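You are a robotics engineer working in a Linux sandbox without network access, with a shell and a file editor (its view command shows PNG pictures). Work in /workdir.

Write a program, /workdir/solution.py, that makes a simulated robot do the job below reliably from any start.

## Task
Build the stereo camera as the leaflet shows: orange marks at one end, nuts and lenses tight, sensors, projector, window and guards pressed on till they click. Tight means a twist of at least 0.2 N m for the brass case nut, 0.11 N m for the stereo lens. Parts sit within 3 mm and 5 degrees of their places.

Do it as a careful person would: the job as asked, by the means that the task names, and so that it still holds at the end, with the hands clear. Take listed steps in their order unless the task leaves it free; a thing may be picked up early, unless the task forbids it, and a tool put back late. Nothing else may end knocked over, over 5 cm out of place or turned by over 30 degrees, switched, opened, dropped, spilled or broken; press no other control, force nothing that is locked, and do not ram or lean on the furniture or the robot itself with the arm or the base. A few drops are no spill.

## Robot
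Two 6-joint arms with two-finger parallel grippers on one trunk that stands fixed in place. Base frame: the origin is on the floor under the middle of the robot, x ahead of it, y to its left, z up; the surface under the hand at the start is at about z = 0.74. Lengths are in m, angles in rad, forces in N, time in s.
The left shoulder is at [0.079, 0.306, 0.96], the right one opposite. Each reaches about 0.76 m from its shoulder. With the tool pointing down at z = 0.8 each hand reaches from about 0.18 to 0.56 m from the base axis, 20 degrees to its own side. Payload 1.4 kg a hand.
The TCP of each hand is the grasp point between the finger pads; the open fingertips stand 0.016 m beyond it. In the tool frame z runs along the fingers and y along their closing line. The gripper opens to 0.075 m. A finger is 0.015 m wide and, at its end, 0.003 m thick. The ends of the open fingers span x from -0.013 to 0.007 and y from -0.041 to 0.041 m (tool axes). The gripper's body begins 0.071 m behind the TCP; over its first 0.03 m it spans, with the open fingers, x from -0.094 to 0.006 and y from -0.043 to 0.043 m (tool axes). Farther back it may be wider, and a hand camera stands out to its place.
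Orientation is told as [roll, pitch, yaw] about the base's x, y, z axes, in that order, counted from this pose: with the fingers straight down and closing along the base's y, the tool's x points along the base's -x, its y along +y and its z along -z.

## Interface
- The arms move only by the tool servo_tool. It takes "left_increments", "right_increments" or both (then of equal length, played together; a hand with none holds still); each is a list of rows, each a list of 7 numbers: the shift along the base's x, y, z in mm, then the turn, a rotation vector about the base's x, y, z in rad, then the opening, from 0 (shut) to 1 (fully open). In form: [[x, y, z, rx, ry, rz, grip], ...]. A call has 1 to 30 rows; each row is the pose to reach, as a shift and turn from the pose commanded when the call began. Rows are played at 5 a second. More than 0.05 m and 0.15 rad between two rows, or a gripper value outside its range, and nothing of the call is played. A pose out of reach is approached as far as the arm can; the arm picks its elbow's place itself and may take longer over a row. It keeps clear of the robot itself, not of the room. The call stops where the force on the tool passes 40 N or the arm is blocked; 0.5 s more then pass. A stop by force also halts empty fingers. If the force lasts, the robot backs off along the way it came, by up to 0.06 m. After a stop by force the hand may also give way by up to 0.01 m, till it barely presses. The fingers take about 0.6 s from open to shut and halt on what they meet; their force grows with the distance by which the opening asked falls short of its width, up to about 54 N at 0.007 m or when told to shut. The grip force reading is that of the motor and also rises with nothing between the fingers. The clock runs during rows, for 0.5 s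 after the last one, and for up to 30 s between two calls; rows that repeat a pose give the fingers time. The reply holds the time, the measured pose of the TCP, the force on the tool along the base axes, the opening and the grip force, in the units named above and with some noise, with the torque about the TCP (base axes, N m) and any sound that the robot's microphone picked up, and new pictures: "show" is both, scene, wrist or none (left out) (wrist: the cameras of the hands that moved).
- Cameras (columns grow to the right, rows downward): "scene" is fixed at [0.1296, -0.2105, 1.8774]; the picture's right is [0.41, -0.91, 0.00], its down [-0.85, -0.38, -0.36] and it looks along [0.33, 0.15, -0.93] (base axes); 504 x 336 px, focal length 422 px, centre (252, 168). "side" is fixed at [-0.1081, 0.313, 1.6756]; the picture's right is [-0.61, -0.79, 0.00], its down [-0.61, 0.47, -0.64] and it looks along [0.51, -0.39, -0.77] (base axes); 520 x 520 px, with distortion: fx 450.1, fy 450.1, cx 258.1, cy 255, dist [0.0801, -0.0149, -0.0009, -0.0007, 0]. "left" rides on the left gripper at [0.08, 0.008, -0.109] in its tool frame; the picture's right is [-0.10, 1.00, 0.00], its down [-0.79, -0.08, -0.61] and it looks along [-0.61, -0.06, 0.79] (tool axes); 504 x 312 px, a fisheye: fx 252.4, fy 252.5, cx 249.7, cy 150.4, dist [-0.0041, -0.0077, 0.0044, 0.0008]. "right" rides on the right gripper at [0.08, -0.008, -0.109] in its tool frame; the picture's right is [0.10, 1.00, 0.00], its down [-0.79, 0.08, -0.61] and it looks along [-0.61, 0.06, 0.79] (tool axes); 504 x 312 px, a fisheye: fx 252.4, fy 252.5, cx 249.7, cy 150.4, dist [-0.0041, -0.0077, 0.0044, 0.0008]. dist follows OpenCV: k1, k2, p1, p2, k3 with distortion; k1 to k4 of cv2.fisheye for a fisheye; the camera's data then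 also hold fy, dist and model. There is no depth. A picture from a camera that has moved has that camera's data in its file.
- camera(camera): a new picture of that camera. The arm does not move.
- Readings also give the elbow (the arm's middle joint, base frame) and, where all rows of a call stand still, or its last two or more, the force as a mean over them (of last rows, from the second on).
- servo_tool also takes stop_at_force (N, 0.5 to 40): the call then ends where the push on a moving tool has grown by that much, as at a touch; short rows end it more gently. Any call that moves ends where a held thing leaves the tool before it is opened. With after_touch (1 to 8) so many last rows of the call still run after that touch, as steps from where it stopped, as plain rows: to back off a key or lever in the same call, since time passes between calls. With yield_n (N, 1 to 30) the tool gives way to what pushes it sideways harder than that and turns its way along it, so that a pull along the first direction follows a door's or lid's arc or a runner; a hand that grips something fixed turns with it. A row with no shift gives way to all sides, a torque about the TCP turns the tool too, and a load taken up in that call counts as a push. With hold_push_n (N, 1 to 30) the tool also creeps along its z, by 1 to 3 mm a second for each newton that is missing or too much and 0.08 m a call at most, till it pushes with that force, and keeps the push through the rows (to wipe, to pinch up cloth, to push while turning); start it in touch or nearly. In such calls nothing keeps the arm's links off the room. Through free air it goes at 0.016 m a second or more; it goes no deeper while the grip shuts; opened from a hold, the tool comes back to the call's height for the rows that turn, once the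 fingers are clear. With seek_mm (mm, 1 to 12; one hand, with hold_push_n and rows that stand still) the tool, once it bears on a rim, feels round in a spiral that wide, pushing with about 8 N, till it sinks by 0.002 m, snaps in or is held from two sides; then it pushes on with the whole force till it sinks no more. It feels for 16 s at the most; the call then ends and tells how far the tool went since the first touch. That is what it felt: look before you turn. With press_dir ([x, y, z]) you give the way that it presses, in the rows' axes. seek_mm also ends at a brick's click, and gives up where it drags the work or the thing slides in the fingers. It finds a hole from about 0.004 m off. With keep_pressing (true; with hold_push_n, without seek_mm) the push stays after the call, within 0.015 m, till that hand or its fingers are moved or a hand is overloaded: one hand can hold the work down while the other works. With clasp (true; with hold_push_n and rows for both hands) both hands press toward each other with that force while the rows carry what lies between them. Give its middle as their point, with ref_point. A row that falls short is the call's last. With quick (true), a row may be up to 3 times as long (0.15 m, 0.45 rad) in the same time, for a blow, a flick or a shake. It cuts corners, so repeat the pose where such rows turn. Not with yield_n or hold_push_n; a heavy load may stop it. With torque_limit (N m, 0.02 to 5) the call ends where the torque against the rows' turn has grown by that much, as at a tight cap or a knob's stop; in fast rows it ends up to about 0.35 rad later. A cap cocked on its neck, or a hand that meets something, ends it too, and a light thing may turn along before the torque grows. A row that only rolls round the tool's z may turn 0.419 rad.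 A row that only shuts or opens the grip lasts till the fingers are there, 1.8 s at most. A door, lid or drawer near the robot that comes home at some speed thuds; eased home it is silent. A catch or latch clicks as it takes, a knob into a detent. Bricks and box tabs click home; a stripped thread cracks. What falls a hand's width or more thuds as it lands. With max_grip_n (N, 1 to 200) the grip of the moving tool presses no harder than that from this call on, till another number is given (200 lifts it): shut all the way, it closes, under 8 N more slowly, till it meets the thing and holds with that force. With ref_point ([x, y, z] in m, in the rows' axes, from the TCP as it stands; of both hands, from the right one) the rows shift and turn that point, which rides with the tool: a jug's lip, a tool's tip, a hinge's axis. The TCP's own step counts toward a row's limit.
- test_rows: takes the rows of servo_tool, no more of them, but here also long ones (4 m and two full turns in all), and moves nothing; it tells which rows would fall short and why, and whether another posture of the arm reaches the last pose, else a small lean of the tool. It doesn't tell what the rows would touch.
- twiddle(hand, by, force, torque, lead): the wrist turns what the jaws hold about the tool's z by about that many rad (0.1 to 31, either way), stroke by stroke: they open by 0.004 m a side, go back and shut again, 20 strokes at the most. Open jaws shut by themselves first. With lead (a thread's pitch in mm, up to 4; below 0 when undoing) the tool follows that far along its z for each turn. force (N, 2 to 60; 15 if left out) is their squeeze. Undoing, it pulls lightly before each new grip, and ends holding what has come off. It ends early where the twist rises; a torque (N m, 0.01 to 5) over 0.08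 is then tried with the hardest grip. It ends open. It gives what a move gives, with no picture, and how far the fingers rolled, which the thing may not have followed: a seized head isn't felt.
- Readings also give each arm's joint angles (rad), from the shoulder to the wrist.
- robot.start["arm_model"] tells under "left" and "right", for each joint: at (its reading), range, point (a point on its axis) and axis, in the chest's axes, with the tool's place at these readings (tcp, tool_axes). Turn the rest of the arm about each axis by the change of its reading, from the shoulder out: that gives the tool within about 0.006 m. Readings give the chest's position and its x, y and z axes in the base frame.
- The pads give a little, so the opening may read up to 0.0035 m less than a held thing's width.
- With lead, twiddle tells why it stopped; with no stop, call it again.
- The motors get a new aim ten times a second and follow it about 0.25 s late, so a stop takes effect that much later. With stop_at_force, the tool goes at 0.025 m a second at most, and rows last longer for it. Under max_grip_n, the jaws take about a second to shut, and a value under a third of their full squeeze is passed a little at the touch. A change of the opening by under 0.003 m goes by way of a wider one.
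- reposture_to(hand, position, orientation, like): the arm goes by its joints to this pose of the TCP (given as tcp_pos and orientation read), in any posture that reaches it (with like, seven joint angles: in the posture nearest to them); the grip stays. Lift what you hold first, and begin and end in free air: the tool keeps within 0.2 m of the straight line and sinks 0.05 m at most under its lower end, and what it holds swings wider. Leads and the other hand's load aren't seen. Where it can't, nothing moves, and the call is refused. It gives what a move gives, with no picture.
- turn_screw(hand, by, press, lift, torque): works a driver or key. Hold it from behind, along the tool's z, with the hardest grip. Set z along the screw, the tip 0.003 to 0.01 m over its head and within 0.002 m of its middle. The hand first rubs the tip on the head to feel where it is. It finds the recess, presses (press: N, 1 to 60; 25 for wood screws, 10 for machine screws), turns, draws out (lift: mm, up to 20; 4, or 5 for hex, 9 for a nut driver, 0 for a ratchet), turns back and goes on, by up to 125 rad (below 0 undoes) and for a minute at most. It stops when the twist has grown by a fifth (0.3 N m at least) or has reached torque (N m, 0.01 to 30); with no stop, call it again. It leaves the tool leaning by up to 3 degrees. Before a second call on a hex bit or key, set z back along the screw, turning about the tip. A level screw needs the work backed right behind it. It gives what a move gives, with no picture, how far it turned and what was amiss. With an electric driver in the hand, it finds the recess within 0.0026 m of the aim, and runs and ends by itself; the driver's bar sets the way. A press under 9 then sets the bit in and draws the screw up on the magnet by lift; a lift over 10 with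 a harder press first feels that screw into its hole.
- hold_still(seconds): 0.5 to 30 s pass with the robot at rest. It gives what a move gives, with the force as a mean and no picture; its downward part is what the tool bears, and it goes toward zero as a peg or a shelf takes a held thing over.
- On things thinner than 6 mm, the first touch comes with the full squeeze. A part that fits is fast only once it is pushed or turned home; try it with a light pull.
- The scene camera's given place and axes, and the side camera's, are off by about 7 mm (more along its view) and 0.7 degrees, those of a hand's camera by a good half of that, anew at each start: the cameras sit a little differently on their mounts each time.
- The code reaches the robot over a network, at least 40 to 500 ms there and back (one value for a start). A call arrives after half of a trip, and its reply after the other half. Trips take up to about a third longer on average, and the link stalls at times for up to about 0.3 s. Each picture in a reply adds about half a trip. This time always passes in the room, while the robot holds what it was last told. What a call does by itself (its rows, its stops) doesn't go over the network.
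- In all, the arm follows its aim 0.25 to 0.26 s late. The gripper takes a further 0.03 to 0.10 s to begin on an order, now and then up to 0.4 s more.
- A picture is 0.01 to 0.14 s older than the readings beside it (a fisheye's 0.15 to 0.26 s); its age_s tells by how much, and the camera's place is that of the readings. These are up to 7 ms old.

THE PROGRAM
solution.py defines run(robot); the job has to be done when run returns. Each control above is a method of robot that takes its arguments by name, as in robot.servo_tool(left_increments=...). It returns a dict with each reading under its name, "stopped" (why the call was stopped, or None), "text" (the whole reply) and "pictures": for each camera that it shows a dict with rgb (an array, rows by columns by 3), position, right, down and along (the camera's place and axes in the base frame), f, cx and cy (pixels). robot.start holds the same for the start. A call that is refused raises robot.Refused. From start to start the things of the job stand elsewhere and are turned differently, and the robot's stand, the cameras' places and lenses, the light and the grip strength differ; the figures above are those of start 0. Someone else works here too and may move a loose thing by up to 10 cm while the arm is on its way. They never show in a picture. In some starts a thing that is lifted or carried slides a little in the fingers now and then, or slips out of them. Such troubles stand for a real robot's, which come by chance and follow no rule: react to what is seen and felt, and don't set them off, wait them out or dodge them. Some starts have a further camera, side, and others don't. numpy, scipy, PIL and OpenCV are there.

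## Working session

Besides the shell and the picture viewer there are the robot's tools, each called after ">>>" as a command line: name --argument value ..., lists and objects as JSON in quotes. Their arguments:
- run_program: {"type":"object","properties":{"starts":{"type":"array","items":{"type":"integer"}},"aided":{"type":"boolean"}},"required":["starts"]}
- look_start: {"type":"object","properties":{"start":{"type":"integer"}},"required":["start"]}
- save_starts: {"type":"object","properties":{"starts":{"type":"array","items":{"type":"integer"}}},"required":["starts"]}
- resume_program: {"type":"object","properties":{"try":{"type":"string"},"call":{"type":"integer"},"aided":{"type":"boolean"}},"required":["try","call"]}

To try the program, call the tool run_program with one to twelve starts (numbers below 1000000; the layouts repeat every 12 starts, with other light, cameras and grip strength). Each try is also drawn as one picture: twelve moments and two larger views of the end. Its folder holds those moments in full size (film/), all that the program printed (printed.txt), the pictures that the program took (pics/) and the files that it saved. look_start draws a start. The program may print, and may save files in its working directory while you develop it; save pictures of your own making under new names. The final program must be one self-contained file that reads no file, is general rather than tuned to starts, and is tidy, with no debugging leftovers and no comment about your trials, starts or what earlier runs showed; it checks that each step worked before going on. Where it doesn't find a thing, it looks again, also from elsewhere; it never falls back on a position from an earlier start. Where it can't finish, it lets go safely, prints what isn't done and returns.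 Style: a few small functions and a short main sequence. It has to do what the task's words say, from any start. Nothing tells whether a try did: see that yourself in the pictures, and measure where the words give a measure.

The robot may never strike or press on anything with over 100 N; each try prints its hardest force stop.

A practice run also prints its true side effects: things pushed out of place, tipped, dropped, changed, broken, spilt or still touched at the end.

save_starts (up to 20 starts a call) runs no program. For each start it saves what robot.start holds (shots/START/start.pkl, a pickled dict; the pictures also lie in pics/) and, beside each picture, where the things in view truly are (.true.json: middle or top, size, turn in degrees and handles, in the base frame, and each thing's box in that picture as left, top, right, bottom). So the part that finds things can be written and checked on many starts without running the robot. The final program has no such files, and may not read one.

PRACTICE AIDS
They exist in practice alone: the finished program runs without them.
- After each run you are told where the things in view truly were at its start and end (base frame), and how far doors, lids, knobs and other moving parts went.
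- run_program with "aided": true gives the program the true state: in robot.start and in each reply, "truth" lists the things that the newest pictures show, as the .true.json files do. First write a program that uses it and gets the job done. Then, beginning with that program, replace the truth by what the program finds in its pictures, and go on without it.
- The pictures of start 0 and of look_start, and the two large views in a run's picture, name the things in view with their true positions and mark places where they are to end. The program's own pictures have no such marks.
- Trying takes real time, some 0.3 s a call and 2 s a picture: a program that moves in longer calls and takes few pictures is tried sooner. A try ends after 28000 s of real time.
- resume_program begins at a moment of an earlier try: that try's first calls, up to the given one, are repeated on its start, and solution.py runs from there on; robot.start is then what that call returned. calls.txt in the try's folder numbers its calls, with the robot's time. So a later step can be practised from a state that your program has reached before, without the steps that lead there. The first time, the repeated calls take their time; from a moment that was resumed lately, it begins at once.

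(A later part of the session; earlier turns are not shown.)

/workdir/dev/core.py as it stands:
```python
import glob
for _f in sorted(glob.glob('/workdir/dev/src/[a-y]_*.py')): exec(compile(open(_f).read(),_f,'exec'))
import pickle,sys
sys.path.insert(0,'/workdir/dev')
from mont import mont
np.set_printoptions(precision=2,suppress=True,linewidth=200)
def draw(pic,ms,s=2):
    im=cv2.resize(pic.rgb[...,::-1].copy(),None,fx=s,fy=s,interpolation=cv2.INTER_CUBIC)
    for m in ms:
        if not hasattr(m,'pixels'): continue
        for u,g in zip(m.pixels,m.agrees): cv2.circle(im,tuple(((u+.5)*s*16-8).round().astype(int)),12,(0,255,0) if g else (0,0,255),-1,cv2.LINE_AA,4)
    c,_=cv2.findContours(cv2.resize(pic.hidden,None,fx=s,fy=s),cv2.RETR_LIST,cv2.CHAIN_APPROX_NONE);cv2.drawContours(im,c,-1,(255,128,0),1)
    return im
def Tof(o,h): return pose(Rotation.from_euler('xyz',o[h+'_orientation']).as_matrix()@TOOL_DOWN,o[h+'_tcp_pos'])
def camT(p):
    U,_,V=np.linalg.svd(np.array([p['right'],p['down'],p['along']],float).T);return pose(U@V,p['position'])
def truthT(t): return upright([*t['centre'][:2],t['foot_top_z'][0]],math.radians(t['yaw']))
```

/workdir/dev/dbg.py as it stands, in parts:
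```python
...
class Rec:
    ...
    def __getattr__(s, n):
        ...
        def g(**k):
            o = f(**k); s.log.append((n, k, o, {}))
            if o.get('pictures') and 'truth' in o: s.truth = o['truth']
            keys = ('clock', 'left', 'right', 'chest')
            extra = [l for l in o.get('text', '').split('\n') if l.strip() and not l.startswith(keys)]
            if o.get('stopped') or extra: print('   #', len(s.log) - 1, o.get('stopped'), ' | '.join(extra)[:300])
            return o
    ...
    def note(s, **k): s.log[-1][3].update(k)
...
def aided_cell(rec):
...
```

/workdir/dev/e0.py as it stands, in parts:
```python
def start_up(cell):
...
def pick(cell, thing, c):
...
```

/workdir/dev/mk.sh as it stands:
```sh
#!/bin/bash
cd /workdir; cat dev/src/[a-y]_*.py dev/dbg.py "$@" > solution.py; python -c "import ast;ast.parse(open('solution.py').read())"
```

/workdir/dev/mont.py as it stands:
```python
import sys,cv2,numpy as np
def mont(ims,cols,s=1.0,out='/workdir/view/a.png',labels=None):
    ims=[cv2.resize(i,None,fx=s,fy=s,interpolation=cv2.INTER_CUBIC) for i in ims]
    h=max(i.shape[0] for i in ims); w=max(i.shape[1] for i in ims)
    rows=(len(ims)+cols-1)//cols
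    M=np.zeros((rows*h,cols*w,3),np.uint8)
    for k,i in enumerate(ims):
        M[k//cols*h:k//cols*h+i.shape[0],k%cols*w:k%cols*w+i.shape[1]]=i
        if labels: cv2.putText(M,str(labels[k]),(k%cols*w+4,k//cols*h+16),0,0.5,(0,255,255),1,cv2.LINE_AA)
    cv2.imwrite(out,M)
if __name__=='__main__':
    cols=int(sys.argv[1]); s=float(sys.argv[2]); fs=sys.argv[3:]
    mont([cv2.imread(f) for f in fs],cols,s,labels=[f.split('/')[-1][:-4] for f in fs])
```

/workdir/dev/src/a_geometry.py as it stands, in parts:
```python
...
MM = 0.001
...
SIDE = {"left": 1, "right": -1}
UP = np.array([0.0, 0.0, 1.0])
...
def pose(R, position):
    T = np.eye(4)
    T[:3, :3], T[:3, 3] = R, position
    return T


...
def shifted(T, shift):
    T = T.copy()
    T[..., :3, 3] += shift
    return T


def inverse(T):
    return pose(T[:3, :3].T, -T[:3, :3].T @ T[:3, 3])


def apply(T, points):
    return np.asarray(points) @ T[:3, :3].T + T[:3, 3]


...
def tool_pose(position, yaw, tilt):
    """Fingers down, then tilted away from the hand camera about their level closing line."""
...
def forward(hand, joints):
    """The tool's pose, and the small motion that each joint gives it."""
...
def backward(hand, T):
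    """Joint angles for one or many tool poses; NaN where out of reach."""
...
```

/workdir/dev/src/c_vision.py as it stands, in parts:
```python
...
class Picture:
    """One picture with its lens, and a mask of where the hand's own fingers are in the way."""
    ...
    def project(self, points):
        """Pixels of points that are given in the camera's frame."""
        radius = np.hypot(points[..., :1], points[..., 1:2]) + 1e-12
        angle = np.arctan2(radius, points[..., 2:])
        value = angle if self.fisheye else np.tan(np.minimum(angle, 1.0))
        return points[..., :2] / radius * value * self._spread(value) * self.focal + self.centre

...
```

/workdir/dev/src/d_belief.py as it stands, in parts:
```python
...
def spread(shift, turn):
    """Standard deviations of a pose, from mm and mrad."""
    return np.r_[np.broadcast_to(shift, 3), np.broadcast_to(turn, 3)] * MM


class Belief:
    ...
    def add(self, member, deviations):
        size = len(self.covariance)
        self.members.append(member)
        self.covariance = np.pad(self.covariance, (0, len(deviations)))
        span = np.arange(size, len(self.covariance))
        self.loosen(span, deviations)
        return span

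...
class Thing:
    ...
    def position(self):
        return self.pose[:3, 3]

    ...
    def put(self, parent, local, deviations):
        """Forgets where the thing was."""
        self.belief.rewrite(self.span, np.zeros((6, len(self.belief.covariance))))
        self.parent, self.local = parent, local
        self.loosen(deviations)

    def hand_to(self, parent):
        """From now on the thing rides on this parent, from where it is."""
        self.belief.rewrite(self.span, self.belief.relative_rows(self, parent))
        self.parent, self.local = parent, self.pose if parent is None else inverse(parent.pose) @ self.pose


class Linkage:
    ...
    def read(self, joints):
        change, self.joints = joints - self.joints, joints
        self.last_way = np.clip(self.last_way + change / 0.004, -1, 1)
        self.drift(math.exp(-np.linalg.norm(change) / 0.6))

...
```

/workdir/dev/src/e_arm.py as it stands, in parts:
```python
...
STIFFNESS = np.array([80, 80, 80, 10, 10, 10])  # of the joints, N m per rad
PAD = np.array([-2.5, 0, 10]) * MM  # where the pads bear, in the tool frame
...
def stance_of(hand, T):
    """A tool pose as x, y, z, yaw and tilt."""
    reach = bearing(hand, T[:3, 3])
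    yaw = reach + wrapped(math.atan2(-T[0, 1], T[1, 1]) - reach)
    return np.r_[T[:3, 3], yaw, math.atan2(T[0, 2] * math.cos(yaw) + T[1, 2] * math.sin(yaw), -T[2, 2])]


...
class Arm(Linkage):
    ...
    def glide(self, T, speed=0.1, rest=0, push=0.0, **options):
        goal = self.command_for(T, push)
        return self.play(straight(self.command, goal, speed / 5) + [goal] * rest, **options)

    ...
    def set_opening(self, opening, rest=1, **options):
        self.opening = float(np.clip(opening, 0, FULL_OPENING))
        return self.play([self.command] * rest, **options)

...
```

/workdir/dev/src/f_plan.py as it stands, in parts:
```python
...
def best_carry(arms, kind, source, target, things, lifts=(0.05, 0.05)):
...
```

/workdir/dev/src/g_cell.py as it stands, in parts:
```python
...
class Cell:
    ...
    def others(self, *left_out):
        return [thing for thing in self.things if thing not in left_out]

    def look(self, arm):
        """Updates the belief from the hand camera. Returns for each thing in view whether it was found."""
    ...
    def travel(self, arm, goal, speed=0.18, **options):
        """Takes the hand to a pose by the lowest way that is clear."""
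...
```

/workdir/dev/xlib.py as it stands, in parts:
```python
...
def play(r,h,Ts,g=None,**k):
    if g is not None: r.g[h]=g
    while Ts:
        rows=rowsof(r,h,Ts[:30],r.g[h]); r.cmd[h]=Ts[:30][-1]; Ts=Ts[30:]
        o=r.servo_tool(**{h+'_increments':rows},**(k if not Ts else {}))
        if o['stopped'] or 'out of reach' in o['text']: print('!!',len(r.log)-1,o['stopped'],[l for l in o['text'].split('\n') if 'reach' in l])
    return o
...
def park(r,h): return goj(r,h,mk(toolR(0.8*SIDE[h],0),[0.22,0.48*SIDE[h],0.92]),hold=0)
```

>>> run_program --starts '[1]' --aided true

```text
start 1: the program ran to its end; ended at 839 s after 414 calls; force stops 0; side effects: sc nut0 on the floor; picture: runs/011_start1/film.png
truly, at the start (base frame, m): main circuit board middle [0.639, 0.336, 0.749], turned -90.0 degrees; white spacer middle [0.412, 0.359, 0.75], turned -33.0 degrees; white spacer middle [0.566, 0.374, 0.75], turned 35.0 degrees; camera shell middle [0.665, -0.266, 0.759], turned 174.0 degrees; image sensor middle [0.403, 0.229, 0.748], turned -143.0 degrees; image sensor middle [0.409, 0.42, 0.748], turned -122.0 degrees; pattern projector middle [0.515, 0.467, 0.75], turned -67.0 degrees; projector window middle [0.377, -0.128, 0.748], turned -16.0 degrees; brass case nut middle [0.458, 0.337, 0.747], turned -83.0 degrees; stereo lens middle [0.389, -0.204, 0.76], turned 120.0 degrees; lens guard middle [0.513, -0.18, 0.764], turned 81.0 degrees; brass case nut middle [0.342, 0.459, 0.747], turned -96.0 degrees; stereo lens middle [0.352, -0.378, 0.76], turned 114.0 degrees; lens guard middle [0.465, -0.35, 0.764], turned -87.0 degrees; camera back plate middle [0.525, 0.08, 0.773], turned -90.0 degrees
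truly, at the end (base frame, m): main circuit board middle [0.525, 0.079, 0.766], turned -90.0 degrees; white spacer middle [0.601, 0.145, 0.75], turned -22.0 degrees; white spacer middle [0.519, -0.029, 0.769], turned -11.0 degrees; camera shell middle [0.524, 0.079, 0.774], turned -90.0 degrees; image sensor middle [0.525, 0.141, 0.767], turned -90.0 degrees; image sensor middle [0.526, 0.017, 0.767], turned -179.0 degrees; pattern projector middle [0.515, 0.084, 0.771], turned -121.0 degrees; projector window middle [0.377, -0.128, 0.748], turned -16.0 degrees; brass case nut middle [-0.533, 2.053, 0.007], turned 114.0 degrees; stereo lens middle [0.389, -0.204, 0.76], turned 120.0 degrees; lens guard middle [0.513, -0.18, 0.764], turned 81.0 degrees; brass case nut middle [0.342, 0.459, 0.747], turned -96.0 degrees; stereo lens middle [0.352, -0.378, 0.76], turned 114.0 degrees; lens guard middle [0.465, -0.35, 0.764], turned -87.0 degrees; camera back plate middle [0.525, 0.079, 0.773], turned -90.0 degrees; leaflet middle [0.822, 0.116, 0.873], turned -98.0 degrees
 y123.7 t8.6] T? #388 lag[-14.8  -8.7 -15.1  -6.7  92.9 -18.2] F[ 1.  -0.7  8.8] Mz0.06 w0.0 g40
   # 389 None stops so far: 2
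 turn 2080 None B[-132.3 7.3 63.1 y83.6 t6.6] T? #389 lag[-15.5  -0.4 -17.4  27.2  71.1  -5.5] F[-1.9  0.5 11.4] Mz0.05 w0.0 g40
   # 390 None stops so far: 2
 turn 2120 None B[-120.6 7.8 62.7 y43.6 t5.6] T? #390 lag[ -8.5   3.  -17.1  33.1  27.9   2.2] F[-3.1  0.3 10.7] Mz0.03 w0.0 g41
   # 391 None stops so far: 2
 turn 2160 None B[-114.2 2.5 61.9 y4.3 t5.2] T? #391 lag[  0.4  -0.2 -14.2   8.2  -1.8  -7.6] F[-4.7  0.4  8.2] Mz0.05 w0.0 g40
   # 392 None stops so far: 2
   # 393 None stops so far: 2
   # 394 None stops so far: 2
 back False B[-112.8 -8.8 64.1 y4.6 t6.6] T?
   # 395 None stops so far: 2
   # 396 None stops so far: 2
 turn 2200 None B[-113.8 -18.8 63.5 y-34.9 t6.9] T? #396 lag[-14.5  -7.9 -15.3   1.7  94.9 -18.6] F[ 0.6 -0.3  9.1] Mz0.04 w0.3 g40
   # 397 None stops so far: 2
 turn 2240 None B[-122.1 -23.3 63.9 y-75.6 t8.8] T? #397 lag[-15.9   0.  -17.1  26.4  67.7  -4.3] F[-0.9  0.2 10.3] Mz0.04 w0.3 g40
   # 398 None stops so far: 2
 turn 2280 None B[-132.9 -20.6 64.2 y-115.2 t8.9] T? #398 lag[ -9.8   3.7 -17.1  35.6  34.6   0. ] F[-3.2  0.3 10.3] Mz0.05 w0.3 g40
   # 399 None stops so far: 2
 turn 2320 None B[-142.3 -10.9 63.9 y-155.0 t9.8] T? #399 lag[ -0.7   0.5 -14.4   6.1   5.3  -5.5] F[-4.5  1.5  9.3] Mz0.03 w0.3 g40
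   # 400 None stops so far: 2
   # 401 None stops so far: 2
   # 402 None stops so far: 2
 back False B[-140.9 -23.3 66.2 y-155.5 t9.4] T?
   # 403 None stops so far: 2
   # 404 None stops so far: 2
 turn 2360 None B[-144.2 -13.8 66.1 y164.3 t10.1] T? #404 lag[-13.2  -8.9 -15.1  -6.9  84.4 -10.7] F[-0.4  0.5  9.2] Mz0.04 w0.0 g39
   # 405 None stops so far: 2
 turn 2400 None B[-141.3 0.1 65.4 y123.8 t8.4] T? #405 lag[-14.1  -2.  -17.3  23.7  64.7  -7.2] F[-0.7 -0.2 10.8] Mz0.04 w0.0 g39
   # 406 None stops so far: 2
 turn 2440 None B[-131.6 7.3 64.7 y84.3 t7.2] T? #406 lag[ -7.7   2.7 -16.7  34.   33.3   0.1] F[-4.4  0.3 10.5] Mz0.06 w0.0 g39
   # 407 None stops so far: 2
 turn 2480 None B[-120.1 6.6 63.8 y45.0 t5.7] T? #407 lag[  3.5   1.7 -14.4   7.4 -16.6  -8.2] F[-3.1  0.4 10. ] Mz0.05 w0.0 g39
   # 408 None stops so far: 2
   # 409 None stops so far: 2
   # 410 None stops so far: 2
 back False B[-118.3 -7.1 66.1 y45.3 t5.1] T?
   # 411 None stops so far: 2
   # 412 None stops so far: 2
   # 413 None stops so far: 2
   # 414 None stops so far: 2
 left False B[-117.1 -1.1 67.6 y44.7 t7.7] T?
```

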